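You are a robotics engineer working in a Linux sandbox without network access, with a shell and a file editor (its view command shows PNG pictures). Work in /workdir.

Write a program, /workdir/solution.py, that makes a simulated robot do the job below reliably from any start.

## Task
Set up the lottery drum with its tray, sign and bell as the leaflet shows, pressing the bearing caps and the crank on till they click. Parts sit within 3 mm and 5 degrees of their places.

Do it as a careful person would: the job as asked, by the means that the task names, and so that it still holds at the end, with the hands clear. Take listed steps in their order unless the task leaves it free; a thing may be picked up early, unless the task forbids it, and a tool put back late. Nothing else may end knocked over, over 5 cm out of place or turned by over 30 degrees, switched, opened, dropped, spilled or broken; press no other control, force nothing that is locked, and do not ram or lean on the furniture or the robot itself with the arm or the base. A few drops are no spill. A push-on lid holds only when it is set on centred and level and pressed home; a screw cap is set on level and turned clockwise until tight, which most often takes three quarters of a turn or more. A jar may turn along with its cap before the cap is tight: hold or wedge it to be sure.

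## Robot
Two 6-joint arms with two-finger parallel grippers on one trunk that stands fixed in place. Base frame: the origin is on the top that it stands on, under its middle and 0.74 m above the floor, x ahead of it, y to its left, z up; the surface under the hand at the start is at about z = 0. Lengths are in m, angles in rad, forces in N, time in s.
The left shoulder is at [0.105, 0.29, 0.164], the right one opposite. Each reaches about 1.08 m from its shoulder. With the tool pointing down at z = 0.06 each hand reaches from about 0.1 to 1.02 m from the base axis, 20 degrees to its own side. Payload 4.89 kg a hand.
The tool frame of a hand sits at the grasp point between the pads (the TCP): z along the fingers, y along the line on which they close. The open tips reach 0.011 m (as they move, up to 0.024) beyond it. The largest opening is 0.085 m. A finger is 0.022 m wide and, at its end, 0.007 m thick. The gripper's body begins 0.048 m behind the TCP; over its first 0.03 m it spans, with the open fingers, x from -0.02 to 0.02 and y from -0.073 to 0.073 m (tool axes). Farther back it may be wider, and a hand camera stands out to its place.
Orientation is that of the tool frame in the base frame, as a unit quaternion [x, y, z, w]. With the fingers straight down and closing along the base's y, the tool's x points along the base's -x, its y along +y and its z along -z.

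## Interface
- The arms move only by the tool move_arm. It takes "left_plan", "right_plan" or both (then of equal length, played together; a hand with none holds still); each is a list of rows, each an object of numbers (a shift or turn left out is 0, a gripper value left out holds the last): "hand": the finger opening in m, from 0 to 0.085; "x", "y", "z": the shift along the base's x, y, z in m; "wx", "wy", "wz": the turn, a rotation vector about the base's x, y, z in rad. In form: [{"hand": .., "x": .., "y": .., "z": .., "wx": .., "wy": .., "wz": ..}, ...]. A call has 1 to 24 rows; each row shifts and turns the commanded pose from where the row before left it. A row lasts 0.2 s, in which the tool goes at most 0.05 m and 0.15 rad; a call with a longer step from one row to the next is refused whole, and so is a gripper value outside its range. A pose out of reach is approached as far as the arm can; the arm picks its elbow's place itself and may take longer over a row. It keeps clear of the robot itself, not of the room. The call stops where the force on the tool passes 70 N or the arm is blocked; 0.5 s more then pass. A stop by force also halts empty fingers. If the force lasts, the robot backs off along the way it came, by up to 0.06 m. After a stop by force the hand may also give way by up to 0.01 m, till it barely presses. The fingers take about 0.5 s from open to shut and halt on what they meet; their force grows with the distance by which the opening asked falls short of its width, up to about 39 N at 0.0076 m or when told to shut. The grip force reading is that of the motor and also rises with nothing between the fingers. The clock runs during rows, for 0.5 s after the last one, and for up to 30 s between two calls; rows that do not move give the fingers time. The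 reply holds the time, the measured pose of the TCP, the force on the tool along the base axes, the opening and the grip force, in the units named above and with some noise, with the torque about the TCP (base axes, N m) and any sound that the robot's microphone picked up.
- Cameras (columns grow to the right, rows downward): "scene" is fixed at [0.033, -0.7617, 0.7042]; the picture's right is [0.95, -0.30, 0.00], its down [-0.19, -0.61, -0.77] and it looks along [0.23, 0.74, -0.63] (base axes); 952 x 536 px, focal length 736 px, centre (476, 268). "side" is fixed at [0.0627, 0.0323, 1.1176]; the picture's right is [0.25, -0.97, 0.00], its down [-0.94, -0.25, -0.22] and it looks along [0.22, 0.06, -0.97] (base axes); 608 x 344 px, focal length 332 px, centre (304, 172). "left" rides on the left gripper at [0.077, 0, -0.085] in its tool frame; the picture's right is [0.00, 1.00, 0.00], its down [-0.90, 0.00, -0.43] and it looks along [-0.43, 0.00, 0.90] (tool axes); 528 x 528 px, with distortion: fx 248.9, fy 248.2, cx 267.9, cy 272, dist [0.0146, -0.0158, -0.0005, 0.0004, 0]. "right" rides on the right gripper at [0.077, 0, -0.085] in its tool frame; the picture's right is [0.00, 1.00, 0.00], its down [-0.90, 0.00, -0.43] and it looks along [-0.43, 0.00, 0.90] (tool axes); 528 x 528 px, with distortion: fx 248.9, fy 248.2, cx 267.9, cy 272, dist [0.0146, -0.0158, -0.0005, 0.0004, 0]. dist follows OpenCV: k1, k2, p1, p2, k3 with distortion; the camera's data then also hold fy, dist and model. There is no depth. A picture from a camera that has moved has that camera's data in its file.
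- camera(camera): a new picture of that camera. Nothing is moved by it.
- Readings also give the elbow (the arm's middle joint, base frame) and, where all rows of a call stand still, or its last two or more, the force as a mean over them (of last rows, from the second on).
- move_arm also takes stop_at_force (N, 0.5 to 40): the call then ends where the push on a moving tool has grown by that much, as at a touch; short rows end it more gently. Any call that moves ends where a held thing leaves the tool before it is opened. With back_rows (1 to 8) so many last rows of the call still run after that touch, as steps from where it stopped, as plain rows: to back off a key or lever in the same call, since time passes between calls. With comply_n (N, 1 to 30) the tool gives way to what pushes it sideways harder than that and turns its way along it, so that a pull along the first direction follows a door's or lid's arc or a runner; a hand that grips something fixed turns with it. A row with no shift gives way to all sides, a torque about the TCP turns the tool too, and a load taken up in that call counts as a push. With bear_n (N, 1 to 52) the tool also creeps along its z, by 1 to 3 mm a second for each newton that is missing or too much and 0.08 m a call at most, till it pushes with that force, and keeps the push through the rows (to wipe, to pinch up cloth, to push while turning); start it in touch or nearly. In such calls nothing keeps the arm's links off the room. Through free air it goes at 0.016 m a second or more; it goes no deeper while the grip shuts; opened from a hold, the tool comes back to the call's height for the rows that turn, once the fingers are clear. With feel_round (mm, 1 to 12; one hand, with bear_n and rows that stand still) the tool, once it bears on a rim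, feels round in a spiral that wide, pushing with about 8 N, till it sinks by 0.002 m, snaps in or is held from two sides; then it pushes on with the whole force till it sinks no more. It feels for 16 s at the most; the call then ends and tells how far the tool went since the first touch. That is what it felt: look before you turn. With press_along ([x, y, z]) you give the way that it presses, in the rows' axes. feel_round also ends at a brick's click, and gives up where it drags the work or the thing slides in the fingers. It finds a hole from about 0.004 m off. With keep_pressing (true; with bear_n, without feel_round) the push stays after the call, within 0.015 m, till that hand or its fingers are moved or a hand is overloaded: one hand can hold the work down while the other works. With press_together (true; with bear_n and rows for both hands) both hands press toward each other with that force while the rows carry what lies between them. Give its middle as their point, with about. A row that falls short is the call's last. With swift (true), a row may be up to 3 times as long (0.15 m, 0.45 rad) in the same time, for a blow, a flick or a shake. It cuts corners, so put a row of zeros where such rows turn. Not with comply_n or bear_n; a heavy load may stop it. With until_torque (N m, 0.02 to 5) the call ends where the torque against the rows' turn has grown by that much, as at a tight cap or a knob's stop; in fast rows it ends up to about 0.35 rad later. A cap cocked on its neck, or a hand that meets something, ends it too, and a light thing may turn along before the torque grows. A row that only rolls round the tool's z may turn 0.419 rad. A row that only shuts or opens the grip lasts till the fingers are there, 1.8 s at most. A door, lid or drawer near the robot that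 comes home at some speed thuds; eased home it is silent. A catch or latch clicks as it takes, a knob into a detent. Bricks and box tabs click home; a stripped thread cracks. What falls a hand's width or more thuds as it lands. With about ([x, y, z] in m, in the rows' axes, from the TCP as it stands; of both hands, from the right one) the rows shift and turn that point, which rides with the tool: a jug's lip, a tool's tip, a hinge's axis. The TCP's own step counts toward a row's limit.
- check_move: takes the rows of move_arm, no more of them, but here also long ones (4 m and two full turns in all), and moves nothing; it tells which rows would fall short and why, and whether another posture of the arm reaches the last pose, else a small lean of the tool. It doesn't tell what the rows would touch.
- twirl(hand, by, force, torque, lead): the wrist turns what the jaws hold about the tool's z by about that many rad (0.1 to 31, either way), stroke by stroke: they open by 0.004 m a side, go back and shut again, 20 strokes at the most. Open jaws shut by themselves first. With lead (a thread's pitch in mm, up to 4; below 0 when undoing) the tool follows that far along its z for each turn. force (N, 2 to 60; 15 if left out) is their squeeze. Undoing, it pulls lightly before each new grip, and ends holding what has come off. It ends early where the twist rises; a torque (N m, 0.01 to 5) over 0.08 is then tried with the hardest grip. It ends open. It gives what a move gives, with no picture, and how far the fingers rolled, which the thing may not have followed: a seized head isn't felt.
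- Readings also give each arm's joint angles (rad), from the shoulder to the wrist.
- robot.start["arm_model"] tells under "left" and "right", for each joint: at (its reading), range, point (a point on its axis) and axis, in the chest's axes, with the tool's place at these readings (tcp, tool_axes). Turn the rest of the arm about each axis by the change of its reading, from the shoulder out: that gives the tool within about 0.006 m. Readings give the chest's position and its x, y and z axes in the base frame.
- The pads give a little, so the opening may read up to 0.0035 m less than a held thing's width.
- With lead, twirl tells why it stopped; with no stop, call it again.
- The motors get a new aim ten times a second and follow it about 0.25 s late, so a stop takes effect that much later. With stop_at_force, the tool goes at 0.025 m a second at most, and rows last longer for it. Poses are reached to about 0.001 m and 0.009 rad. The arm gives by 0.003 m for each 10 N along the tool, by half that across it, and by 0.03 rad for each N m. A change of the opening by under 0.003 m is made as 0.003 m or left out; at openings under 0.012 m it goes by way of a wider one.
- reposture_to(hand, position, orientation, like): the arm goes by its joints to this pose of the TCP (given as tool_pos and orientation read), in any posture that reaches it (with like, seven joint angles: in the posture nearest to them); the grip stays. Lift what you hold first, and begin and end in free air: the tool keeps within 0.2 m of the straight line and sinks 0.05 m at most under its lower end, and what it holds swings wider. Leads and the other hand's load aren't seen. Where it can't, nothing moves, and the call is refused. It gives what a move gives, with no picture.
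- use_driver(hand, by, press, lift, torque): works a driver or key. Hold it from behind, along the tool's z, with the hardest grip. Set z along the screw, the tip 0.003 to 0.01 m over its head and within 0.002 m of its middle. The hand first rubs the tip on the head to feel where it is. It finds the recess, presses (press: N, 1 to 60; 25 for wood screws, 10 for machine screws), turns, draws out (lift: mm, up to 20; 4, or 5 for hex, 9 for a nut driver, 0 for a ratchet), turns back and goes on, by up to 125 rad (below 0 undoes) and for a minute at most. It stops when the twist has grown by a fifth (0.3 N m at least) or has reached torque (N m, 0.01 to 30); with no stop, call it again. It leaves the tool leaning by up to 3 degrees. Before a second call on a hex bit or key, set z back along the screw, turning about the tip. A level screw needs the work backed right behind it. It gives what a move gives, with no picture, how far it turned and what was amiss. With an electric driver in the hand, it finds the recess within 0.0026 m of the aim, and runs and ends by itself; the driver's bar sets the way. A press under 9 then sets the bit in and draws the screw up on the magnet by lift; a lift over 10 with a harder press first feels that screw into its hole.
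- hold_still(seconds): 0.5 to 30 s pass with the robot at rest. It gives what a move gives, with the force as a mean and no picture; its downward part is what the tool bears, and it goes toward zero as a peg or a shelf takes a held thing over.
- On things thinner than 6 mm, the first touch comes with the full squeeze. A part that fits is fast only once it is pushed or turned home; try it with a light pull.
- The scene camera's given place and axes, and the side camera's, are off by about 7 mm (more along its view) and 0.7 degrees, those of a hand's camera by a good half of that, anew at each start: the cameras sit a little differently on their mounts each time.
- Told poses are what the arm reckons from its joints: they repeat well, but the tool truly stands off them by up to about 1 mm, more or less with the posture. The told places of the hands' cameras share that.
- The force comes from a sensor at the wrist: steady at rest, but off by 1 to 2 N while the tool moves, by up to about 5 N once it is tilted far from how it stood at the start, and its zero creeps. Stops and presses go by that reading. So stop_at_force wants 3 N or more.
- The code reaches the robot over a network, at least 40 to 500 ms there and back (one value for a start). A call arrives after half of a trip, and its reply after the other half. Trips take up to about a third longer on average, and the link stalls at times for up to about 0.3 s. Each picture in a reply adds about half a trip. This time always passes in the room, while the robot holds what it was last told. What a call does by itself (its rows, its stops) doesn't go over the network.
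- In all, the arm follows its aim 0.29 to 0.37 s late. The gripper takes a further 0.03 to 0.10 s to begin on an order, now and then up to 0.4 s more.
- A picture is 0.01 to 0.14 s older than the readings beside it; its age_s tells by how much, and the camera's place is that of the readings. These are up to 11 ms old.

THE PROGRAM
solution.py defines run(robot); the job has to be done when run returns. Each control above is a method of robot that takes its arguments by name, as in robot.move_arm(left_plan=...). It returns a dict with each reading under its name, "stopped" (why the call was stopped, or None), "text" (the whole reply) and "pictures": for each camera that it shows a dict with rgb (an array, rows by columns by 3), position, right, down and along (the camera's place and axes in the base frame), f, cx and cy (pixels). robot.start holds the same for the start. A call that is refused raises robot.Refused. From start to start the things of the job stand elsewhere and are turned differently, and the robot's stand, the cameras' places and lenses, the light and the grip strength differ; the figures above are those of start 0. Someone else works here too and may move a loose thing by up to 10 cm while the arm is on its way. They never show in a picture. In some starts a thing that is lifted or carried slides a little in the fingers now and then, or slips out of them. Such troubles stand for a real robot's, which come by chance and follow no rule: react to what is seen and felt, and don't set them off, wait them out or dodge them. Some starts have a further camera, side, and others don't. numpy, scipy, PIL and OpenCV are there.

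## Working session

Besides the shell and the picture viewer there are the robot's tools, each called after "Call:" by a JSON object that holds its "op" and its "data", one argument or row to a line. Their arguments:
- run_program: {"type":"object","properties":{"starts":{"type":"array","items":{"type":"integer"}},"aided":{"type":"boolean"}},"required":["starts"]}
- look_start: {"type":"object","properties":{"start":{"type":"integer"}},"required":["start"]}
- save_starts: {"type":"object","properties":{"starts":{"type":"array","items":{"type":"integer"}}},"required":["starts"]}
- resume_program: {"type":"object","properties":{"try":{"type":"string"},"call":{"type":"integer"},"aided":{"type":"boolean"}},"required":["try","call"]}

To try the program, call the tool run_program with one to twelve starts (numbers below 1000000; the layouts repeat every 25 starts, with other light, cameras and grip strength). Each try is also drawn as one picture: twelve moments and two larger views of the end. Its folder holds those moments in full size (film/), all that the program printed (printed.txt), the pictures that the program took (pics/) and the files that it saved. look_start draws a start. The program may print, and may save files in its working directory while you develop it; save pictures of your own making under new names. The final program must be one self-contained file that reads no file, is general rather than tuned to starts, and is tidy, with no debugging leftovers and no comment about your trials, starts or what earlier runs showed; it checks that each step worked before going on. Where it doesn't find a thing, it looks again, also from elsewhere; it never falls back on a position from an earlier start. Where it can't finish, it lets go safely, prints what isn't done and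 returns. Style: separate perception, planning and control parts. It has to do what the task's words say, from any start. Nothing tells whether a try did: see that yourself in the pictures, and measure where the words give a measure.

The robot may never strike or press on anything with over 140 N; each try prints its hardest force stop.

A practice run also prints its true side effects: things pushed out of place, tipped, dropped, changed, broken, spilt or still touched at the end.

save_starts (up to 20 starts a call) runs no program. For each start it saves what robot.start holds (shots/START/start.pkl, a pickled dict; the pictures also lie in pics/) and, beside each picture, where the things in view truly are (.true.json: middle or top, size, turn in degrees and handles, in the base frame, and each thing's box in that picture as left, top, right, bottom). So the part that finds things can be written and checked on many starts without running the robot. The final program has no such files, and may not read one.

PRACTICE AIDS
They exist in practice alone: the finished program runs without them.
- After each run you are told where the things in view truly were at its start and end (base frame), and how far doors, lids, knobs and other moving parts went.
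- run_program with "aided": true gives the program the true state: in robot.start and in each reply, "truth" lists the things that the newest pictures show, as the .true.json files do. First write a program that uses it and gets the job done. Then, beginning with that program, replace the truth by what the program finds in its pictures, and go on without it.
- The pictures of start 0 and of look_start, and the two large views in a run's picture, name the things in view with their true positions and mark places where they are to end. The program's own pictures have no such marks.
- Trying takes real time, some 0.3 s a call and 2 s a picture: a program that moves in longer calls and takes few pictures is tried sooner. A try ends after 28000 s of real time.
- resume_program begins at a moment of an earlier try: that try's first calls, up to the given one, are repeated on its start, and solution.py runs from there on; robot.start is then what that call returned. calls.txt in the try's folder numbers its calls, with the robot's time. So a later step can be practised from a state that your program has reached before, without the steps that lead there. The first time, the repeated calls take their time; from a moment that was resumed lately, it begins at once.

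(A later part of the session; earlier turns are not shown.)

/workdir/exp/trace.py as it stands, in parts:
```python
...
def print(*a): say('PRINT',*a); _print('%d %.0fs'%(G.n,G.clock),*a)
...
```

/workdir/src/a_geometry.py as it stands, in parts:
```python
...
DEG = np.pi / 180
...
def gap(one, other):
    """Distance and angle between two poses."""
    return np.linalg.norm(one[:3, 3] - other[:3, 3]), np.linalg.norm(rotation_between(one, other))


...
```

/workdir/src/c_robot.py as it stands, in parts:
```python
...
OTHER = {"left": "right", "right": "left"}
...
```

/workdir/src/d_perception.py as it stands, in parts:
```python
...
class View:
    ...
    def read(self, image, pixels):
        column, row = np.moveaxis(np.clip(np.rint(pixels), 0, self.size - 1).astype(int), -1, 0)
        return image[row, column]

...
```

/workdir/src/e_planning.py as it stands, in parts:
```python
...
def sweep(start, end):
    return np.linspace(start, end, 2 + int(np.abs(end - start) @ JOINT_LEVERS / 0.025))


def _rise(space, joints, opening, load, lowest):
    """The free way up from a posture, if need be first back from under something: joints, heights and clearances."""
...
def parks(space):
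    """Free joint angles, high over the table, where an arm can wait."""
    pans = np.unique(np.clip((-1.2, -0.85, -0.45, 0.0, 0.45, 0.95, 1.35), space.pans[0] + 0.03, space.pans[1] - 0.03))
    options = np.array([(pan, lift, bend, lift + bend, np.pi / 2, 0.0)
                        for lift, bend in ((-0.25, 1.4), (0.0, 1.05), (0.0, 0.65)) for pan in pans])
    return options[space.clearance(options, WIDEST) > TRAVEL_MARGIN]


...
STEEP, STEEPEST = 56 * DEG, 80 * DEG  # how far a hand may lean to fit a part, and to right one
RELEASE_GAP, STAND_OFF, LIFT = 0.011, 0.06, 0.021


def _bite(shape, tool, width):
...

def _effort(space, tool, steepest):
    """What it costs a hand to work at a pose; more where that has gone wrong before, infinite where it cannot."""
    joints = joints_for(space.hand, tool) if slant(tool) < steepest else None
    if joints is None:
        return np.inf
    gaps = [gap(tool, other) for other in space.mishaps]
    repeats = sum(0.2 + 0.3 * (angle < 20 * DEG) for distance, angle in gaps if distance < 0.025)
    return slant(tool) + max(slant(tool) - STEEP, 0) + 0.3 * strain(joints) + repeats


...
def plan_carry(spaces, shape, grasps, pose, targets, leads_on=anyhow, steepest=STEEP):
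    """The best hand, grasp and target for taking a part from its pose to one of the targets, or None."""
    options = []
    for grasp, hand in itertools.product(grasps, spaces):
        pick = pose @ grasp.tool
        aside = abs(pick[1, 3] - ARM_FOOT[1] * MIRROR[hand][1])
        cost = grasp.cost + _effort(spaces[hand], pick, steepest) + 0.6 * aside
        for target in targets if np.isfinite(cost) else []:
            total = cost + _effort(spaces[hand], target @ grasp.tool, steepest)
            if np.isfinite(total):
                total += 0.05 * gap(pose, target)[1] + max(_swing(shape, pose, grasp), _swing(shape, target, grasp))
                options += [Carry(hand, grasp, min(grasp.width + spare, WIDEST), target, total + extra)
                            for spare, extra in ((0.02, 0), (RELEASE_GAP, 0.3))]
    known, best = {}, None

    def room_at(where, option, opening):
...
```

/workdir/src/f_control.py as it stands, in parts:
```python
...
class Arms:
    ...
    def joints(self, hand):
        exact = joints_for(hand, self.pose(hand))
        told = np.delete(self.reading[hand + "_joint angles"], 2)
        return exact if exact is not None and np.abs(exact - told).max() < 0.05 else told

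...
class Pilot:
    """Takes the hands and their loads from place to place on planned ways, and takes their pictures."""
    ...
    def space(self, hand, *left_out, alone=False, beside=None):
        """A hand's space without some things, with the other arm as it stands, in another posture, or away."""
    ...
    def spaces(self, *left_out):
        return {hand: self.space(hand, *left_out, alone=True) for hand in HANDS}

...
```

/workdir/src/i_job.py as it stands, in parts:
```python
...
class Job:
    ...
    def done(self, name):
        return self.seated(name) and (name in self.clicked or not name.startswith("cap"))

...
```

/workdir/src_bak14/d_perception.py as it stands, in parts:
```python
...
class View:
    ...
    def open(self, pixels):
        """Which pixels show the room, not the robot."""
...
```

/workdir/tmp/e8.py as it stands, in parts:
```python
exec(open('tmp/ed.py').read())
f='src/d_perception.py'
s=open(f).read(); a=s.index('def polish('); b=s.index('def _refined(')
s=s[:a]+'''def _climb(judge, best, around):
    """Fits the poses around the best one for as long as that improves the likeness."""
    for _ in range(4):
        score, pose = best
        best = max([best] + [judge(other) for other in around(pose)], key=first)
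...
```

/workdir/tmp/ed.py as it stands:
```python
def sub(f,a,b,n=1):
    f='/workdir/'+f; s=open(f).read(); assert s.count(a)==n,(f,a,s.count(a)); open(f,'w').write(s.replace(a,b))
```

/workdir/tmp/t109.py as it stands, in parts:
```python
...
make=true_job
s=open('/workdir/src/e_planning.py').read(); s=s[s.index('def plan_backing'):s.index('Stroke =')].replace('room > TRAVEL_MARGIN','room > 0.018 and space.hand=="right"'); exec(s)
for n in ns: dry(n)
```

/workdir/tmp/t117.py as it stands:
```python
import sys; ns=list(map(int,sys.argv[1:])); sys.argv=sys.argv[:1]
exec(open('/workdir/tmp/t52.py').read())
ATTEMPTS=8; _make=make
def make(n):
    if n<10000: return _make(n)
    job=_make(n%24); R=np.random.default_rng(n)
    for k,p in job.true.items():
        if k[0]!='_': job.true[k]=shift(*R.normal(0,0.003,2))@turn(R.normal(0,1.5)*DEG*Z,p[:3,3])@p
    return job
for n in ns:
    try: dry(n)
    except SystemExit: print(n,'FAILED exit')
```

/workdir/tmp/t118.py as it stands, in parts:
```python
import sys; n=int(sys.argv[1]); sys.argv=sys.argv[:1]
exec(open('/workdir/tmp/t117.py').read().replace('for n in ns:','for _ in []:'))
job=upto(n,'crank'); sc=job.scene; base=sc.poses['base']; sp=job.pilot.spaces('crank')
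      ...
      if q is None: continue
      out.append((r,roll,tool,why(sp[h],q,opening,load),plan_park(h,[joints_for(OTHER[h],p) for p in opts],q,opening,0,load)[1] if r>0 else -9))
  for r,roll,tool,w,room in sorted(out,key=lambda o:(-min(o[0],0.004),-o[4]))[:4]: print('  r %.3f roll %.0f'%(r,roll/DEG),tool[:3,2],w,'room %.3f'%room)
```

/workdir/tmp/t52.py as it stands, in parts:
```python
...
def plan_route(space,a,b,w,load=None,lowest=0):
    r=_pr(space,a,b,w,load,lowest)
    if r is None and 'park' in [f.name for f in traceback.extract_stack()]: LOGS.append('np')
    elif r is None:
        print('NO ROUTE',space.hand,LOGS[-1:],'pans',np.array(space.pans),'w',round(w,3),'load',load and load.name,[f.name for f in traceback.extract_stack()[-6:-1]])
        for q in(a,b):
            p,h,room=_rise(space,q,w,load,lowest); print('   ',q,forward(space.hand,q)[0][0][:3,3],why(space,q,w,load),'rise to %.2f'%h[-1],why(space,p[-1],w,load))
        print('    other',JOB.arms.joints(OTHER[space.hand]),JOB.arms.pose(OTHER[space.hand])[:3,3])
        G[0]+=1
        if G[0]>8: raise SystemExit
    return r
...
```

```bash
cd /workdir && cat > tmp/t119.py <<'EOF'
import sys; n=int(sys.argv[1]); sys.argv=sys.argv[:1]
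exec(open('/workdir/tmp/t117.py').read().replace('for n in ns:','for _ in []:'))
ATTEMPTS=1
_park=Pilot.park; _pp=plan_park; _pr2=plan_route; ON=[0]
def park(s,hand,work=()):
    on=JOB.done('cap 2'); ON[0]=on
    if on: print('park',hand,'from',s.arms.joints(hand),'other at',s.arms.joints(OTHER[hand]),'to',work[-1] if len(work) else None,'options',len(parks(s.space(hand))))
    r=_park(s,hand,work); ON[0]=0
    if on: print('  ->',r,s.arms.joints(hand))
    return r
Pilot.park=park
def plan_park(hand,options,work,*a):
    r=_pp(hand,options,work,*a)
    if ON[0]: print('   plan_park',len(work),r)
    return r
def plan_route(space,a,b,w,load=None,lowest=0):
    r=_pr2(space,a,b,w,load,lowest)
    if ON[0]:
        print('   route',space.hand,r is not None)
        if r is None:
            for q in(a,b):
                p,h,room=_rise(space,q,w,load,lowest); print('     ',q,why(space,q,w,load),'rise to %.2f'%h[-1],why(space,p[-1],w,load))
            print('      sweep',why(space,sweep(a,p[-1]),w,load))
    return r
dry(n)
EOF
OMP_NUM_THREADS=1 timeout 250 python -u tmp/t119.py 538 | cut -c1-220
```

```text
park left from [ 1.35 -0.    0.65  0.65  1.57  0.  ] other at [ 0.8  -0.12  1.99  1.85  1.6  -0.84] to [ 0.71 -0.2   1.44  1.24  1.57 -0.86] options 8
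   plan_park 30 (array([ 1.35, -0.  ,  0.65,  0.65,  1.57,  0.  ]), np.float64(0.04))
   route right True
  -> True [ 1.35 -0.    0.65  0.65  1.57  0.  ]
park left from [ 1.35 -0.    0.65  0.65  1.57  0.  ] other at [ 0.71 -0.24  1.98  1.75  1.57 -0.86] to [0.65 0.32 0.83 0.8  1.53 0.12] options 8
   plan_park 60 (array([ 1.35, -0.  ,  0.65,  0.65,  1.57,  0.  ]), np.float64(0.04))
   route right True
  -> True [ 1.35 -0.    0.65  0.65  1.57  0.  ]
park left from [ 1.35 -0.    0.65  0.65  1.57  0.  ] other at [0.65 0.24 1.45 1.35 1.53 0.12] to [ 1.14 -0.44  2.1   2.05  2.18  0.95] options 8
   plan_park 80 (array([ 1.35, -0.  ,  0.65,  0.65,  1.57,  0.  ]), np.float64(0.03641382890476365))
   route right True
  -> True [ 1.35 -0.    0.65  0.65  1.57  0.  ]
park left from [ 1.35 -0.    0.65  0.65  1.57  0.  ] other at [ 1.25 -0.31  2.42  2.43  2.22  1.08] to [ 0.61 -0.11  1.35  1.25  1.57  0.61] options 9
   plan_park 72 (array([ 1.35, -0.  ,  0.65,  0.65,  1.57,  0.  ]), np.float64(0.03641382890476373))
   route right True
  -> True [ 1.35 -0.    0.65  0.65  1.57  0.  ]
park left from [ 1.35 -0.    0.65  0.65  1.57  0.  ] other at [ 0.61 -0.14  1.9   1.76  1.57  0.61] to [ 0.82 -0.49  1.74  1.58  1.67  0.28] options 9
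   plan_park 30 (array([ 1.35, -0.  ,  0.65,  0.65,  1.57,  0.  ]), np.float64(0.04))
   route right True
  -> True [ 1.35 -0.    0.65  0.65  1.57  0.  ]
park right from [ 0.82 -0.53  2.27  2.07  1.67  0.28] other at [ 1.35 -0.    0.65  0.65  1.57  0.  ] to [ 1.26  0.5   1.24  1.74  1.57 -0.66] options 15
   plan_park 49 (array([ 0.45, -0.25,  1.4 ,  1.15,  1.57,  0.  ]), np.float64(-0.023553688981204593))
   plan_park 7 (array([0.95, 0.  , 0.65, 0.65, 1.57, 0.  ]), np.float64(0.021567691228725858))
   route left False
      [ 1.35 -0.    0.65  0.65  1.57  0.  ] {} rise to 0.66 {}
      [ 1.26  0.5   1.24  1.74  1.57 -0.66] {} rise to 0.25 {'otherarm': 24}
      sweep {'gripper15': -69, 'otherarm': -24}
   plan_park 7 (array([ 0.45, -0.25,  1.4 ,  1.15,  1.57,  0.  ]), np.float64(-0.0166566658745899))
   plan_park 7 (array([ 0.45, -0.25,  1.4 ,  1.15,  1.57,  0.  ]), np.float64(-0.0166566658745899))
  -> False [ 0.82 -0.53  2.27  2.07  1.67  0.28]
park left from [ 1.35 -0.    0.65  0.65  1.57  0.  ] other at [ 0.82 -0.53  2.27  2.07  1.67  0.28] to [0.95 0.   0.65 0.65 1.57 0.  ] options 9
   plan_park 68 (array([ 1.35, -0.  ,  0.65,  0.65,  1.57,  0.  ]), np.float64(0.04))
   route right True
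  -> True [ 1.35 -0.    0.65  0.65  1.57  0.  ]
park right from [ 0.82 -0.53  2.27  2.07  1.67  0.28] other at [ 1.35 -0.    0.65  0.65  1.57  0.  ] to [ 1.26  0.5   1.24  1.74  1.57 -0.66] options 15
   plan_park 49 (array([ 0.45, -0.25,  1.4 ,  1.15,  1.57,  0.  ]), np.float64(-0.023553688981204593))
   plan_park 7 (array([0.95, 0.  , 0.65, 0.65, 1.57, 0.  ]), np.float64(0.021567691228725858))
   route left False
      [ 1.35 -0.    0.65  0.65  1.57  0.  ] {} rise to 0.66 {}
      [ 1.26  0.5   1.24  1.74  1.57 -0.66] {} rise to 0.25 {'otherarm': 24}
      sweep {'gripper15': -69, 'otherarm': -24}
   plan_park 7 (array([ 0.45, -0.25,  1.4 ,  1.15,  1.57,  0.  ]), np.float64(-0.0166566658745899))
   plan_park 7 (array([ 0.45, -0.25,  1.4 ,  1.15,  1.57,  0.  ]), np.float64(-0.0166566658745899))
  -> False [ 0.82 -0.53  2.27  2.07  1.67  0.28]
NO ROUTE left ['crank:l/22/0-9°/1.4'] pans [-3.14  3.14] w 0.042 load None ['pick', '_approach', 'go_over', 'route', 'plan_route']
    [ 1.35 -0.    0.65  0.65  1.57  0.  ] [0.   0.06 0.66] {} rise to 0.66 {}
    [ 1.26  0.6   1.44  2.05  1.57 -0.66] [ 0.14 -0.28  0.09] {'gripper15': -75, 'otherarm': -23} rise to 0.15 {'gripper15': -60, 'otherarm': -57}
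    other [ 0.82 -0.53  2.27  2.07  1.67  0.28] [ 0.22 -0.09  0.27]
crank: there is no free way for the left hand.
STOPPED gave up on the crank
park right from [ 0.82 -0.53  2.27  2.07  1.67  0.28] other at [ 1.35 -0.    0.65  0.65  1.57  0.  ] to None options 15
   plan_park 3 (array([ 0.45, -0.25,  1.4 ,  1.15,  1.57,  0.  ]), np.float64(0.04))
   route left True
   route right True
  -> True [ 0.45 -0.25  1.4   1.15  1.57 -0.  ]
park left from [ 1.35 -0.    0.65  0.65  1.57  0.  ] other at [ 0.45 -0.25  1.4   1.15  1.57 -0.  ] to None options 9
   plan_park 3 (array([ 1.35, -0.  ,  0.65,  0.65,  1.57,  0.  ]), np.float64(0.04))
   route right True
  -> True [ 1.35 -0.    0.65  0.65  1.57  0.  ]
park right from [ 0.45 -0.25  1.4   1.15  1.57 -0.  ] other at [ 1.35 -0.    0.65  0.65  1.57  0.  ] to None options 15
   plan_park 3 (array([ 0.45, -0.25,  1.4 ,  1.15,  1.57, -0.  ]), np.float64(0.04))
   route left True
  -> True [ 0.45 -0.25  1.4   1.15  1.57 -0.  ]
park left from [ 1.35 -0.    0.65  0.65  1.57  0.  ] other at [ 0.45 -0.25  1.4   1.15  1.57 -0.  ] to None options 9
   plan_park 3 (array([ 1.35, -0.  ,  0.65,  0.65,  1.57,  0.  ]), np.float64(0.04))
   route right True
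  -> True [ 1.35 -0.    0.65  0.65  1.57  0.  ]
538 FAILED sim 350 cpu 54 post 1:l/12/0-0°/0.4 post 2:l/12/0-0°/0.1 tray:r/50/0-0°/1.1 drum:r/54/0-0°/0.2 cap 1:l/37/15-15°/1.5 cap 2:r/37/15-15°/1.6 roll -81 np np crank:l/22/0-9°/1.4
```

```bash
cd /workdir && cat > tmp/e1.py <<'EOF'
exec(open('tmp/ed.py').read())
sub('src/e_planning.py','''def _effort(space, tool, steepest):''','''def _setbacks(space, tool):
    """For each time that a hand's work has gone wrong near a pose: by what angle it was turned otherwise."""
    return [angle for distance, angle in (gap(tool, other) for other in space.mishaps) if distance < 0.025]


def _effort(space, tool, steepest):''')
sub('src/e_planning.py','''    gaps = [gap(tool, other) for other in space.mishaps]
    repeats = sum(0.2 + 0.3 * (angle < 20 * DEG) for distance, angle in gaps if distance < 0.025)
''','''    repeats = sum(0.2 + 0.3 * (angle < 20 * DEG) for angle in _setbacks(space, tool))
''')
sub('src/e_planning.py','''targets if np.isfinite(cost) else []:''','''targets if np.isfinite(cost) and len(_setbacks(spaces[hand], pick)) < PATIENCE else []:''')
sub('src/e_planning.py','''RELEASE_GAP, STAND_OFF, LIFT = 0.011, 0.06, 0.021
''','''RELEASE_GAP, STAND_OFF, LIFT = 0.011, 0.06, 0.021
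PATIENCE = 3  # after so many setbacks at a place, a hand picks up nothing more there
''')
EOF
python tmp/e1.py; OMP_NUM_THREADS=1 timeout 500 python -u tmp/t117.py 538 | grep -v '^   ' | cut -c1-420; ls tmp/mass | wc -l
```

```text
NO ROUTE left ['crank:l/22/0-9°/1.4'] pans [-3.14  3.14] w 0.042 load None ['pick', 'pick', '_approach', 'go_over', 'route']
crank: there is no free way for the left hand.
NO ROUTE left ['crank:l/22/0-9°/1.9'] pans [-3.14  3.14] w 0.042 load None ['pick', 'pick', '_approach', 'go_over', 'route']
crank: there is no free way for the left hand.
NO ROUTE left ['crank:l/22/0-9°/2.4'] pans [-3.14  3.14] w 0.042 load None ['pick', 'pick', '_approach', 'go_over', 'route']
crank: there is no free way for the left hand.
538 OK sim 619 cpu 197 post 1:l/12/0-0°/0.4 post 2:l/12/0-0°/0.1 tray:r/50/0-0°/1.1 drum:r/54/0-0°/0.2 cap 1:l/37/15-15°/1.5 cap 2:r/37/15-15°/1.6 roll -81 np np crank:l/22/0-9°/1.4 roll -81 np np crank:l/22/0-9°/1.9 roll -81 np np crank:l/22/0-9°/2.4 crank:r/22/15-15°/2.0 roll -81 crank:l/22/15-17°/1.5 roll 0 sign:l/6/0-0°/0.1 bell:l/16/15-15°/1.4 roll 0
118
```

```bash
cd /workdir && cat /tmp/bash_jobs.1000/80b18ddbf892/rc 2>/dev/null; ls tmp/mass | wc -l; ps aux | grep -c t117; for f in tmp/mass/*; do if [ $(wc -l < $f) -gt 1 ] || grep -q TIMEOUT $f; then echo "== $f"; cut -c1-260 $f | head -14; fi; done
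```

```text
170
8
== tmp/mass/10042.txt
NO ROUTE left ['crank:l/22/0-9°/1.0'] pans [-3.14  3.14] w 0.042 load None ['pick', 'pick', '_approach', 'go_over', 'route']
    [ 1.35 -0.    0.65  0.65  1.57 -0.  ] [0.   0.06 0.66] {} rise to 0.66 {}
    [ 1.19  0.55  1.54  2.09  1.57 -0.68] [ 0.18 -0.25  0.09] {'bell4': 27} rise to 0.32 {'gripper15': 21}
    other [ 0.95 -0.    0.65  0.65  1.57  0.  ] [ 0.15 -0.07  0.66]
crank: there is no free way for the left hand.
10042 OK sim 609 cpu 50 post 1:l/12/0-0°/0.5 post 2:l/12/0-0°/0.1 tray:r/50/0-0°/1.2 drum:r/54/0-0°/0.1 cap 1:r/37/15-15°/1.7 cap 2:r/37/15-15°/1.8 roll -81 crank:l/22/0-9°/1.0 roll -81 crank:l/22/0-9°/1.5 roll 0 sign:r/6/0-0°/0.5 bell:l/16/0-0°/0.4 roll 0
== tmp/mass/10077.txt
MOCK: out of reach left
10077 OK sim 755 cpu 132 bell:l/13/30-30°/2.5 post 1:l/12/0-0°/0.6 post 2:l/12/0-0°/0.2 tray:r/50/0-0°/1.4 drum:r/54/0-0°/0.5 cap 1:r/19/30-30°/2.3 cap 1:r/37/15-15°/1.9 cap 2:l/37/15-15°/1.4 crank:l/38/15-15°/3.6 roll -81 crank:l/22/30-31°/2.2 roll 0 sign:l/6
== tmp/mass/538.txt
NO ROUTE left ['crank:l/22/0-9°/1.4'] pans [-3.14  3.14] w 0.042 load None ['pick', 'pick', '_approach', 'go_over', 'route']
    [ 1.35 -0.    0.65  0.65  1.57  0.  ] [0.   0.06 0.66] {} rise to 0.66 {}
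    [ 1.26  0.6   1.44  2.05  1.57 -0.66] [ 0.14 -0.28  0.09] {'gripper15': -75, 'otherarm': -23} rise to 0.15 {'gripper15': -60, 'otherarm': -57}
    other [ 0.82 -0.53  2.27  2.07  1.67  0.28] [ 0.22 -0.09  0.27]
crank: there is no free way for the left hand.
NO ROUTE left ['crank:l/22/0-9°/1.9'] pans [-3.14  3.14] w 0.042 load None ['pick', 'pick', '_approach', 'go_over', 'route']
    [ 1.35 -0.    0.65  0.65  1.57  0.  ] [0.   0.06 0.66] {} rise to 0.66 {}
    [ 1.26  0.6   1.44  2.05  1.57 -0.66] [ 0.14 -0.28  0.09] {'gripper15': -71, 'otherarm': -25} rise to 0.19 {'gripper15': -49, 'otherarm': -51}
    other [ 0.71 -0.24  1.98  1.74  1.57 -1.9 ] [ 0.26 -0.07  0.27]
crank: there is no free way for the left hand.
NO ROUTE left ['crank:l/22/0-9°/2.4'] pans [-3.14  3.14] w 0.042 load None ['pick', 'pick', '_approach', 'go_over', 'route']
    [ 1.35 -0.    0.65  0.65  1.57  0.  ] [0.   0.06 0.66] {} rise to 0.66 {}
    [ 1.26  0.6   1.44  2.05  1.57 -0.66] [ 0.14 -0.28  0.09] {'gripper15': -64, 'otherarm': -25} rise to 0.09 {'gripper15': -64, 'otherarm': -25}
    other [ 0.71 -0.24  1.98  1.74  1.57  0.19] [ 0.26 -0.07  0.27]
== tmp/mass/545.txt
crank: no hand has room at its place.
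crank: no hand has room at its place.
crank: no hand has room at its place.
crank: no hand has room at its place.
crank: no hand has room at its place.
545 TIMEOUT
== tmp/mass/557.txt
NO ROUTE left ['cap 1:l/37/15-15°/1.5'] pans [-3.14  3.14] w 0.057 load None ['pick', 'pick', '_approach', 'go_over', 'route']
    [ 1.35 -0.    0.65  0.65  1.57 -0.  ] [0.   0.06 0.66] {} rise to 0.66 {}
    [-0.98  0.11  2.19  2.22  1.32  1.3 ] [0.46 0.66 0.09] {'gripper15': -8} rise to 0.09 {'gripper15': -8}
    other [1.04 0.41 1.37 1.78 1.57 1.  ] [0.27 0.21 0.23]
cap 1: there is no free way for the left hand.
NO ROUTE left ['cap 1:l/37/15-15°/1.7'] pans [-3.14  3.14] w 0.057 load None ['pick', 'pick', '_approach', 'go_over', 'route']
    [ 1.35 -0.    0.65  0.65  1.57 -0.  ] [0.   0.06 0.66] {} rise to 0.66 {}
    [-0.98  0.11  2.19  2.22  1.32 -1.84] [0.46 0.66 0.09] {'gripper15': -8} rise to 0.09 {'gripper15': -8}
    other [1.04 0.41 1.37 1.78 1.57 1.  ] [0.27 0.21 0.23]
cap 1: there is no free way for the left hand.
NO ROUTE left ['cap 1:l/37/15-15°/2.2'] pans [-3.14  3.14] w 0.057 load None ['pick', 'pick', '_approach', 'go_over', 'route']
    [ 1.35 -0.    0.65  0.65  1.57 -0.  ] [0.   0.06 0.66] {} rise to 0.66 {}
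    [-0.98  0.11  2.19  2.22  1.32  1.3 ] [0.46 0.66 0.09] {'gripper15': -8} rise to 0.09 {'gripper15': -8}
    other [1.04 0.41 1.37 1.78 1.57 1.  ] [0.27 0.21 0.23]
```

```bash
cd /workdir && md5sum solution*.py && diff -r src src_bak16 | head -150
```

```text
79d6f31bd4b3317c071b3c276a7da47f  solution.py
8bf1f69d01f88f721816ca1c708057ec  solution_v1.py
ab1a77aaa2198ee70dc728b8886ed667  solution_v2.py
79d6f31bd4b3317c071b3c276a7da47f  solution_v3.py
diff -r src/d_perception.py src_bak16/d_perception.py
197d196
< UNTURNED = np.r_[LYING[:5], FIXED]
diff -r src/e_planning.py src_bak16/e_planning.py
246d245
< PATIENCE = 3  # after so many setbacks at a place, a hand picks up nothing more there
309,313d307
< def _setbacks(space, tool):
<     """For each time that a hand's work has gone wrong near a pose: by what angle it was turned otherwise."""
<     return [angle for distance, angle in (gap(tool, other) for other in space.mishaps) if distance < 0.025]
< 
< 
319c313,314
<     repeats = sum(0.2 + 0.3 * (angle < 20 * DEG) for angle in _setbacks(space, tool))
---
>     gaps = [gap(tool, other) for other in space.mishaps]
>     repeats = sum(0.2 + 0.3 * (angle < 20 * DEG) for distance, angle in gaps if distance < 0.025)
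341c336
<         for target in targets if np.isfinite(cost) and len(_setbacks(spaces[hand], pick)) < PATIENCE else []:
---
>         for target in targets if np.isfinite(cost) else []:
541,542c536
<     crossed = base[1, 0] * MIRROR[space.hand][1] > 0.7
<     if crossed or space.room_along(way, opening, load) < 4 * MM:
---
>     if space.room_along(way, opening, load) < 4 * MM:
diff -r src/f_control.py src_bak16/f_control.py
288,289c288,289
<     def working_at(self, hand, tool, *others):
<         """Makes way for work at a pose.  If that goes wrong, keeps the pose in mind, and any of the other hand."""
---
>     def working_at(self, hand, tool):
>         """Makes way for work at a pose, and keeps the pose in mind if the work goes wrong."""
294d293
<             self.mishaps[OTHER[hand]] += others
diff -r src/g_lookout.py src_bak16/g_lookout.py
99,106c99
<         # Only the views from elsewhere can tell a turned base from a turned camera.
<         base = fit(BASE, base, views, others, UNTURNED, reaches=(14, 10, 6, 3), calibrate=True)
<         base = fit(BASE, base, earlier + views, others, reaches=(6, 3, 2.5), calibrate=True)
<         if likeness(BASE, base, views, others)[0] < CONFIRMED:
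<             self.pilot.mounts[hand][:] = SAME
<             self.scene.doubtful.add("base")
<             raise Trouble("the base is not where it was")
<         self.scene.move("base", base)
---
>         self.scene.move("base", fit(BASE, base, earlier + views, others, reaches=(10, 6, 3, 2.5), calibrate=True))
diff -r src/i_job.py src_bak16/i_job.py
164,166c164,165
<         tool = target @ inverse(self.pilot.loads[hand].pose)
<         stand = backing(hand, target, tool)
<         with self.pilot.working_at(OTHER[hand], stand, tool):
---
>         stand = backing(hand, target, target @ inverse(self.pilot.loads[hand].pose))
>         with self.pilot.working_at(OTHER[hand], stand):
```

```bash
cd /workdir && tail -5 tmp/mass/557.txt | cut -c1-500; grep -c "no free way" tmp/mass/557.txt; cat tmp/t117.py | head -80; sed -n 235,420p src/e_planning.py
```

```text
NO ROUTE left ['np'] pans [-3.14  3.14] w 0.085 load None ['look_at', 'go_to_best', 'go', 'go_over', 'route']
    [-1.2  -0.25  1.4   1.15  1.57 -0.  ] [0.31 0.7  0.49] {'drum11': 26} rise to 0.49 {'drum11': 26}
    [-0.74 -0.47  2.22  2.08  1.67  0.29] [0.4  0.59 0.28] {} rise to 0.45 {}
    other [-0.   -0.25  1.4   1.15  1.57 -0.  ] [ 0.41 -0.29  0.49]
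557 TIMEOUT
3
import sys; ns=list(map(int,sys.argv[1:])); sys.argv=sys.argv[:1]
exec(open('/workdir/tmp/t52.py').read())
ATTEMPTS=8; _make=make
def make(n):
    if n<10000: return _make(n)
    job=_make(n%24); R=np.random.default_rng(n)
    for k,p in job.true.items():
        if k[0]!='_': job.true[k]=shift(*R.normal(0,0.003,2))@turn(R.normal(0,1.5)*DEG*Z,p[:3,3])@p
    return job
for n in ns:
    try: dry(n)
    except SystemExit: print(n,'FAILED exit')
        poses.append(pose)
        costs.append(0.8 * np.linalg.norm(tilt) + 12 * max(alike - 0.86, 0) + 5 * askew)
    sights = np.linspace(point, [place(pose, CAMERA[:3, 3]) for pose in poses], 16)[2:]
    blocked = room_among(sights.reshape(-1, 3), bodies).reshape(14, -1).min(axis=0)
    return poses, np.array(costs) + 2 * np.clip(1 - blocked / 0.015, 0, 1.5)


Grasp = namedtuple("Grasp", "tool width cost")
Carry = namedtuple("Carry", "hand grasp opening target cost")
STEEP, STEEPEST = 56 * DEG, 80 * DEG  # how far a hand may lean to fit a part, and to right one
RELEASE_GAP, STAND_OFF, LIFT = 0.011, 0.06, 0.021
PATIENCE = 3  # after so many setbacks at a place, a hand picks up nothing more there


def _bite(shape, tool, width):
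    """The area, in square millimetres, over which each pad of a hand lies on a shape; a sliver counts for none."""
    pad = grid_of(Area(shift(z=fingertip(width) - 0.01) @ turn(90 * DEG * X), (10.5 * MM, 9.5 * MM)), MM).reshape(-1, 3)
    depths = [-shape.distance(place(tool, pad + side * (width / 2 - 2 * MM) * Y)) for side in (-1, 1)]
    return min(np.sum(depth > 0) * (depth.max() > 1.5 * MM) for depth in depths)


def grasps_of(shape, grips):
    """All the tool's poses in a part's own frame that some grips allow."""
    grasps = []
    for grip in grips:
        across = Z if abs(grip.axis[2]) < 0.5 else X
        for roll, closing in itertools.product(np.arange(24) * 15 * DEG, (grip.axis, -grip.axis)):
            along = turn(roll * grip.axis)[:3, :3] @ across
            for rank, depth in enumerate(grip.depths):
                origin = np.array(grip.point) * MM + (depth * MM - fingertip(grip.width * MM)) * along
                tool = frame(np.c_[np.cross(closing, along), closing, along], origin)
                bite, fingers = _bite(shape, tool, grip.width * MM), gripper((grip.width + 4) * MM)
                if bite > 15 and shape.distance(place(tool, fingers.probes)).min() > 0:
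                    cost = grip.cost + 0.25 * min(rank, 2) + 1.5 * max(1 - bite / 60, 0)
                    grasps.append(Grasp(tool, grip.width * MM, cost))
    return grasps


def backed_off(tool, distance):
    return tool @ shift(z=-distance)


def strain(joints):
    """A cost that grows as joints come near their limits."""
    spare = np.minimum(joints - JOINT_LOW, JOINT_HIGH - joints)
    return np.maximum(1 - spare / 0.25, 0).sum()


def grasp_room(space, shape, pose, grasp, opening, taking=False):
    """The clearance of a hand that takes a part from a pose, or that lowers it there and lets go."""
    tool, lifted = pose @ grasp.tool, shift(z=LIFT) @ pose @ grasp.tool
    if shape.distance(place(grasp.tool, gripper(opening).probes)).min() < 2.5 * MM:
        return -1.0
    room = space.room_along([backed_off(tool, back) for back in (0, 0.02, 0.04, STAND_OFF)], opening)
    if room < WORK_MARGIN:
        return room
    above = space.room_along([shift(z=up) @ tool for up in (0, 0.015, 0.04, 0.07, 0.1)], grasp.width)
    if taking and above < WORK_MARGIN:
        way = [backed_off(lifted, back) for back in (0, 0.02, 0.05, 0.08)]
        above = space.room_along(way + [shift(z=0.05) @ way[-1]], grasp.width, (shape, inverse(grasp.tool)))
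    return min(room, above)


def work_of(hand, *tools):
    """The joint angles at, behind and over some poses of the tool, which the other arm has to leave free."""
    steps = ((0, 0), (0, 0.06), (STAND_OFF, 0), (STAND_OFF, 0.08), (0, 0.13), (0, 0.2))
    poses = [shift(z=up) @ backed_off(tool, back) for tool in tools for back, up in steps]
    return np.array([joints for joints in (joints_for(hand, pose) for pose in poses) if joints is not None])


def release_opening(grasp):
    return min(grasp.width + RELEASE_GAP, WIDEST)


def _setbacks(space, tool):
    """For each time that a hand's work has gone wrong near a pose: by what angle it was turned otherwise."""
    return [angle for distance, angle in (gap(tool, other) for other in space.mishaps) if distance < 0.025]


def _effort(space, tool, steepest):
    """What it costs a hand to work at a pose; more where that has gone wrong before, infinite where it cannot."""
    joints = joints_for(space.hand, tool) if slant(tool) < steepest else None
    if joints is None:
        return np.inf
    repeats = sum(0.2 + 0.3 * (angle < 20 * DEG) for angle in _setbacks(space, tool))
    return slant(tool) + max(slant(tool) - STEEP, 0) + 0.3 * strain(joints) + repeats


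def _swing(shape, pose, grasp):
    """A cost for how hard a part's weight, which goes with its size, tries to turn it between the pads."""
    lever = np.cross(shape.centroid - grasp.tool[:3, 3], pose[2, :3]) @ grasp.tool[:3, 1]
    return (np.prod(shape.high - shape.low) * lever / 5.5e-5) ** 2


def anyhow(hand, target, tool):
    """No condition on the hand and pose with which a part comes to a target."""
    return True


def plan_carry(spaces, shape, grasps, pose, targets, leads_on=anyhow, steepest=STEEP):
    """The best hand, grasp and target for taking a part from its pose to one of the targets, or None."""
    options = []
    for grasp, hand in itertools.product(grasps, spaces):
        pick = pose @ grasp.tool
        aside = abs(pick[1, 3] - ARM_FOOT[1] * MIRROR[hand][1])
        cost = grasp.cost + _effort(spaces[hand], pick, steepest) + 0.6 * aside
        for target in targets if np.isfinite(cost) and len(_setbacks(spaces[hand], pick)) < PATIENCE else []:
            total = cost + _effort(spaces[hand], target @ grasp.tool, steepest)
            if np.isfinite(total):
                total += 0.05 * gap(pose, target)[1] + max(_swing(shape, pose, grasp), _swing(shape, target, grasp))
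                options += [Carry(hand, grasp, min(grasp.width + spare, WIDEST), target, total + extra)
                            for spare, extra in ((0.02, 0), (RELEASE_GAP, 0.3))]
    known, best = {}, None

    def room_at(where, option, opening):
        key = (option.hand, id(where), id(option.grasp), opening)
        if key not in known:
            known[key] = grasp_room(spaces[option.hand], shape, where, option.grasp, opening, where is pose)
        return known[key]

    for option in sorted(options, key=lambda option: option.cost):
        if best is not None and option.cost > best.cost - 0.15:
            break
        hand, tools = option.hand, (pose @ option.grasp.tool, option.target @ option.grasp.tool)
        room = room_at(pose, option, option.opening)
        if room > WORK_MARGIN:
            room = min(room, room_at(option.target, option, release_opening(option.grasp)))
        cost = option.cost + 1.2 * max(1 - room / (6 * MM), 0)
        if room > WORK_MARGIN and (best is None or cost < best.cost):
            room = min(room_left(spaces, hand, work_of(hand, tool), option.opening) for tool in tools)
            cost += 1.0 - room / FAR
            if room > 5 * MM and (best is None or cost < best.cost) and leads_on(hand, option.target, tools[1]):
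                best = option._replace(cost=cost)
    return best


def plan_put(space, load, targets, leads_on=anyhow):
    """The best of some targets for a part that is already in the hand, or None."""
    grasp, options = load.grasp._replace(tool=inverse(load.pose)), []
    for target in targets:
        cost = _effort(space, target @ grasp.tool, STEEPEST)
        room = grasp_room(space, load.shape, target, grasp, release_opening(grasp)) if np.isfinite(cost) else -1.0
        if room > -MM:
            options.append((cost + 1.2 * max(1 - room / (6 * MM), 0) + 0.3 * gap(target, load.target)[1], target))
    return next((target for _, target in sorted(options, key=first)
                 if leads_on(space.hand, target, target @ grasp.tool)), None)


def free_stops(kind, points, bodies):
    """For each of the few roomiest of some points on the table: the poses in which a part can be set down there."""
    room = room_among(points + 0.01 * Z, bodies)
    worth = np.minimum(room, 0.11) - 0.15 * np.linalg.norm(points - TABLE_MIDDLE, axis=1)
    worth[room < kind.shape.radius + 0.02] -= 0.1
    worth[room < kind.shape.radius / 2 + 0.025] = -np.inf
    worth[np.linalg.norm(np.abs(points) - np.abs(ARM_FOOT), axis=1) < UPPER_ARM_SIDE + 0.07] -= 0.1
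    for _ in range(4):
        if np.isfinite(worth.max()):
            spot = points[worth.argmax()]
            worth[np.linalg.norm(points - spot, axis=1) < 0.12] = -np.inf
            poses = [shift(*spot) @ rest for rest in headings(kind.rests, [SAME], 45 * DEG)]
            yield [pose for pose in poses if room_among(place(pose, kind.shape.probes), bodies).min() > 0.015]


def usable(spaces, shape, grasps, poses, leads_on=anyhow, steepest=STEEP):
    """Those of some grasps with which a hand can hold a part at one of some poses."""
    return [grasp for grasp in grasps if any(
        grasp_room(space, shape, pose, grasp, release_opening(grasp), True) > WORK_MARGIN
        and leads_on(hand, pose, pose @ grasp.tool)
        for pose in poses if slant(pose @ grasp.tool) < steepest for hand, space in spaces.items())]


def plan_relay(spaces, kind, fitting, pose, targets, stops, leads_on):
    """A carry to one of some groups of stops, or None.

    From there the part can be taken on to a target with one of the fitting grasps, or else be righted;
    failing both, it at least comes to lie elsewhere.
    """
    def uprightness(stop):
        return round(max(stop[2, :3] @ target[2, :3] for target in targets), 1)

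    def going_on(grasps, goals, *terms):
        known = {}

        def goes_on(hand, stop, tool):
            if id(stop) not in known and len(known) < 40:
                known[id(stop)] = plan_carry(spaces, kind.shape, grasps, stop, goals, *terms)
```

```bash
cd /workdir && cut -c1-300 tmp/mass/557.txt; sed -n 1,140p tmp/t52.py
```

```text
NO ROUTE left ['cap 1:l/37/15-15°/1.5'] pans [-3.14  3.14] w 0.057 load None ['pick', 'pick', '_approach', 'go_over', 'route']
    [ 1.35 -0.    0.65  0.65  1.57 -0.  ] [0.   0.06 0.66] {} rise to 0.66 {}
    [-0.98  0.11  2.19  2.22  1.32  1.3 ] [0.46 0.66 0.09] {'gripper15': -8} rise to 0.09 {'gripper15': -8}
    other [1.04 0.41 1.37 1.78 1.57 1.  ] [0.27 0.21 0.23]
cap 1: there is no free way for the left hand.
NO ROUTE left ['cap 1:l/37/15-15°/1.7'] pans [-3.14  3.14] w 0.057 load None ['pick', 'pick', '_approach', 'go_over', 'route']
    [ 1.35 -0.    0.65  0.65  1.57 -0.  ] [0.   0.06 0.66] {} rise to 0.66 {}
    [-0.98  0.11  2.19  2.22  1.32 -1.84] [0.46 0.66 0.09] {'gripper15': -8} rise to 0.09 {'gripper15': -8}
    other [1.04 0.41 1.37 1.78 1.57 1.  ] [0.27 0.21 0.23]
cap 1: there is no free way for the left hand.
NO ROUTE left ['cap 1:l/37/15-15°/2.2'] pans [-3.14  3.14] w 0.057 load None ['pick', 'pick', '_approach', 'go_over', 'route']
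    [ 1.35 -0.    0.65  0.65  1.57 -0.  ] [0.   0.06 0.66] {} rise to 0.66 {}
    [-0.98  0.11  2.19  2.22  1.32  1.3 ] [0.46 0.66 0.09] {'gripper15': -8} rise to 0.09 {'gripper15': -8}
    other [1.04 0.41 1.37 1.78 1.57 1.  ] [0.27 0.21 0.23]
cap 1: there is no free way for the left hand.
NO ROUTE left ['np'] pans [-3.14  3.14] w 0.085 load None ['look_at', 'go_to_best', 'go', 'go_over', 'route']
    [-1.2  -0.25  1.4   1.15  1.57 -0.  ] [0.31 0.7  0.49] {'drum11': 26} rise to 0.49 {'drum11': 26}
    [-0.74 -0.47  2.22  2.08  1.67  0.29] [0.4  0.59 0.28] {} rise to 0.45 {}
    other [-0.   -0.25  1.4   1.15  1.57 -0.  ] [ 0.41 -0.29  0.49]
557 TIMEOUT
exec(open('/workdir/tmp/dry.py').read())
np.set_printoptions(precision=2,suppress=True,linewidth=200)
ATTEMPTS=2
_pr=plan_route
def plan_route(space,a,b,w,load=None,lowest=0):
    r=_pr(space,a,b,w,load,lowest)
    if r is None and 'park' in [f.name for f in traceback.extract_stack()]: LOGS.append('np')
    elif r is None:
        print('NO ROUTE',space.hand,LOGS[-1:],'pans',np.array(space.pans),'w',round(w,3),'load',load and load.name,[f.name for f in traceback.extract_stack()[-6:-1]])
        for q in(a,b):
            p,h,room=_rise(space,q,w,load,lowest); print('   ',q,forward(space.hand,q)[0][0][:3,3],why(space,q,w,load),'rise to %.2f'%h[-1],why(space,p[-1],w,load))
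        print('    other',JOB.arms.joints(OTHER[space.hand]),JOB.arms.pose(OTHER[space.hand])[:3,3])
        G[0]+=1
        if G[0]>8: raise SystemExit
    return r
_cd=Pilot.come_down
def cd(s,hand,goal):
    try: _cd(s,hand,goal)
    except Trouble:
        q=reach_all(hand,between(s.arms.aim[hand],goal)); print('NO WAY DOWN',hand,s.arms.aim[hand][:3,3],goal[:3,3],q is not None and why(s.space(hand),q,s.arms.opening(hand),s.loads[hand])); raise
Pilot.come_down=cd
_f=Job.lay_ready
def fe(s,name,targets,lo):
    try: return _f(s,name,targets,lo)
    except Trouble as e:
        if 'no hand can take' in str(e):
            print('PICK',name,s.scene.poses[name][:3,3]); explain(s,name,s.scene.poses[name],3); print('SEAT',targets[0][:3,3]); explain(s,name,targets[0],3); raise SystemExit
        raise
Job.lay_ready=fe
G=[0]
for n in map(int,sys.argv[1:]):
    G[0]=0; print('==',n)
    try: dry(n)
    except SystemExit: pass
```

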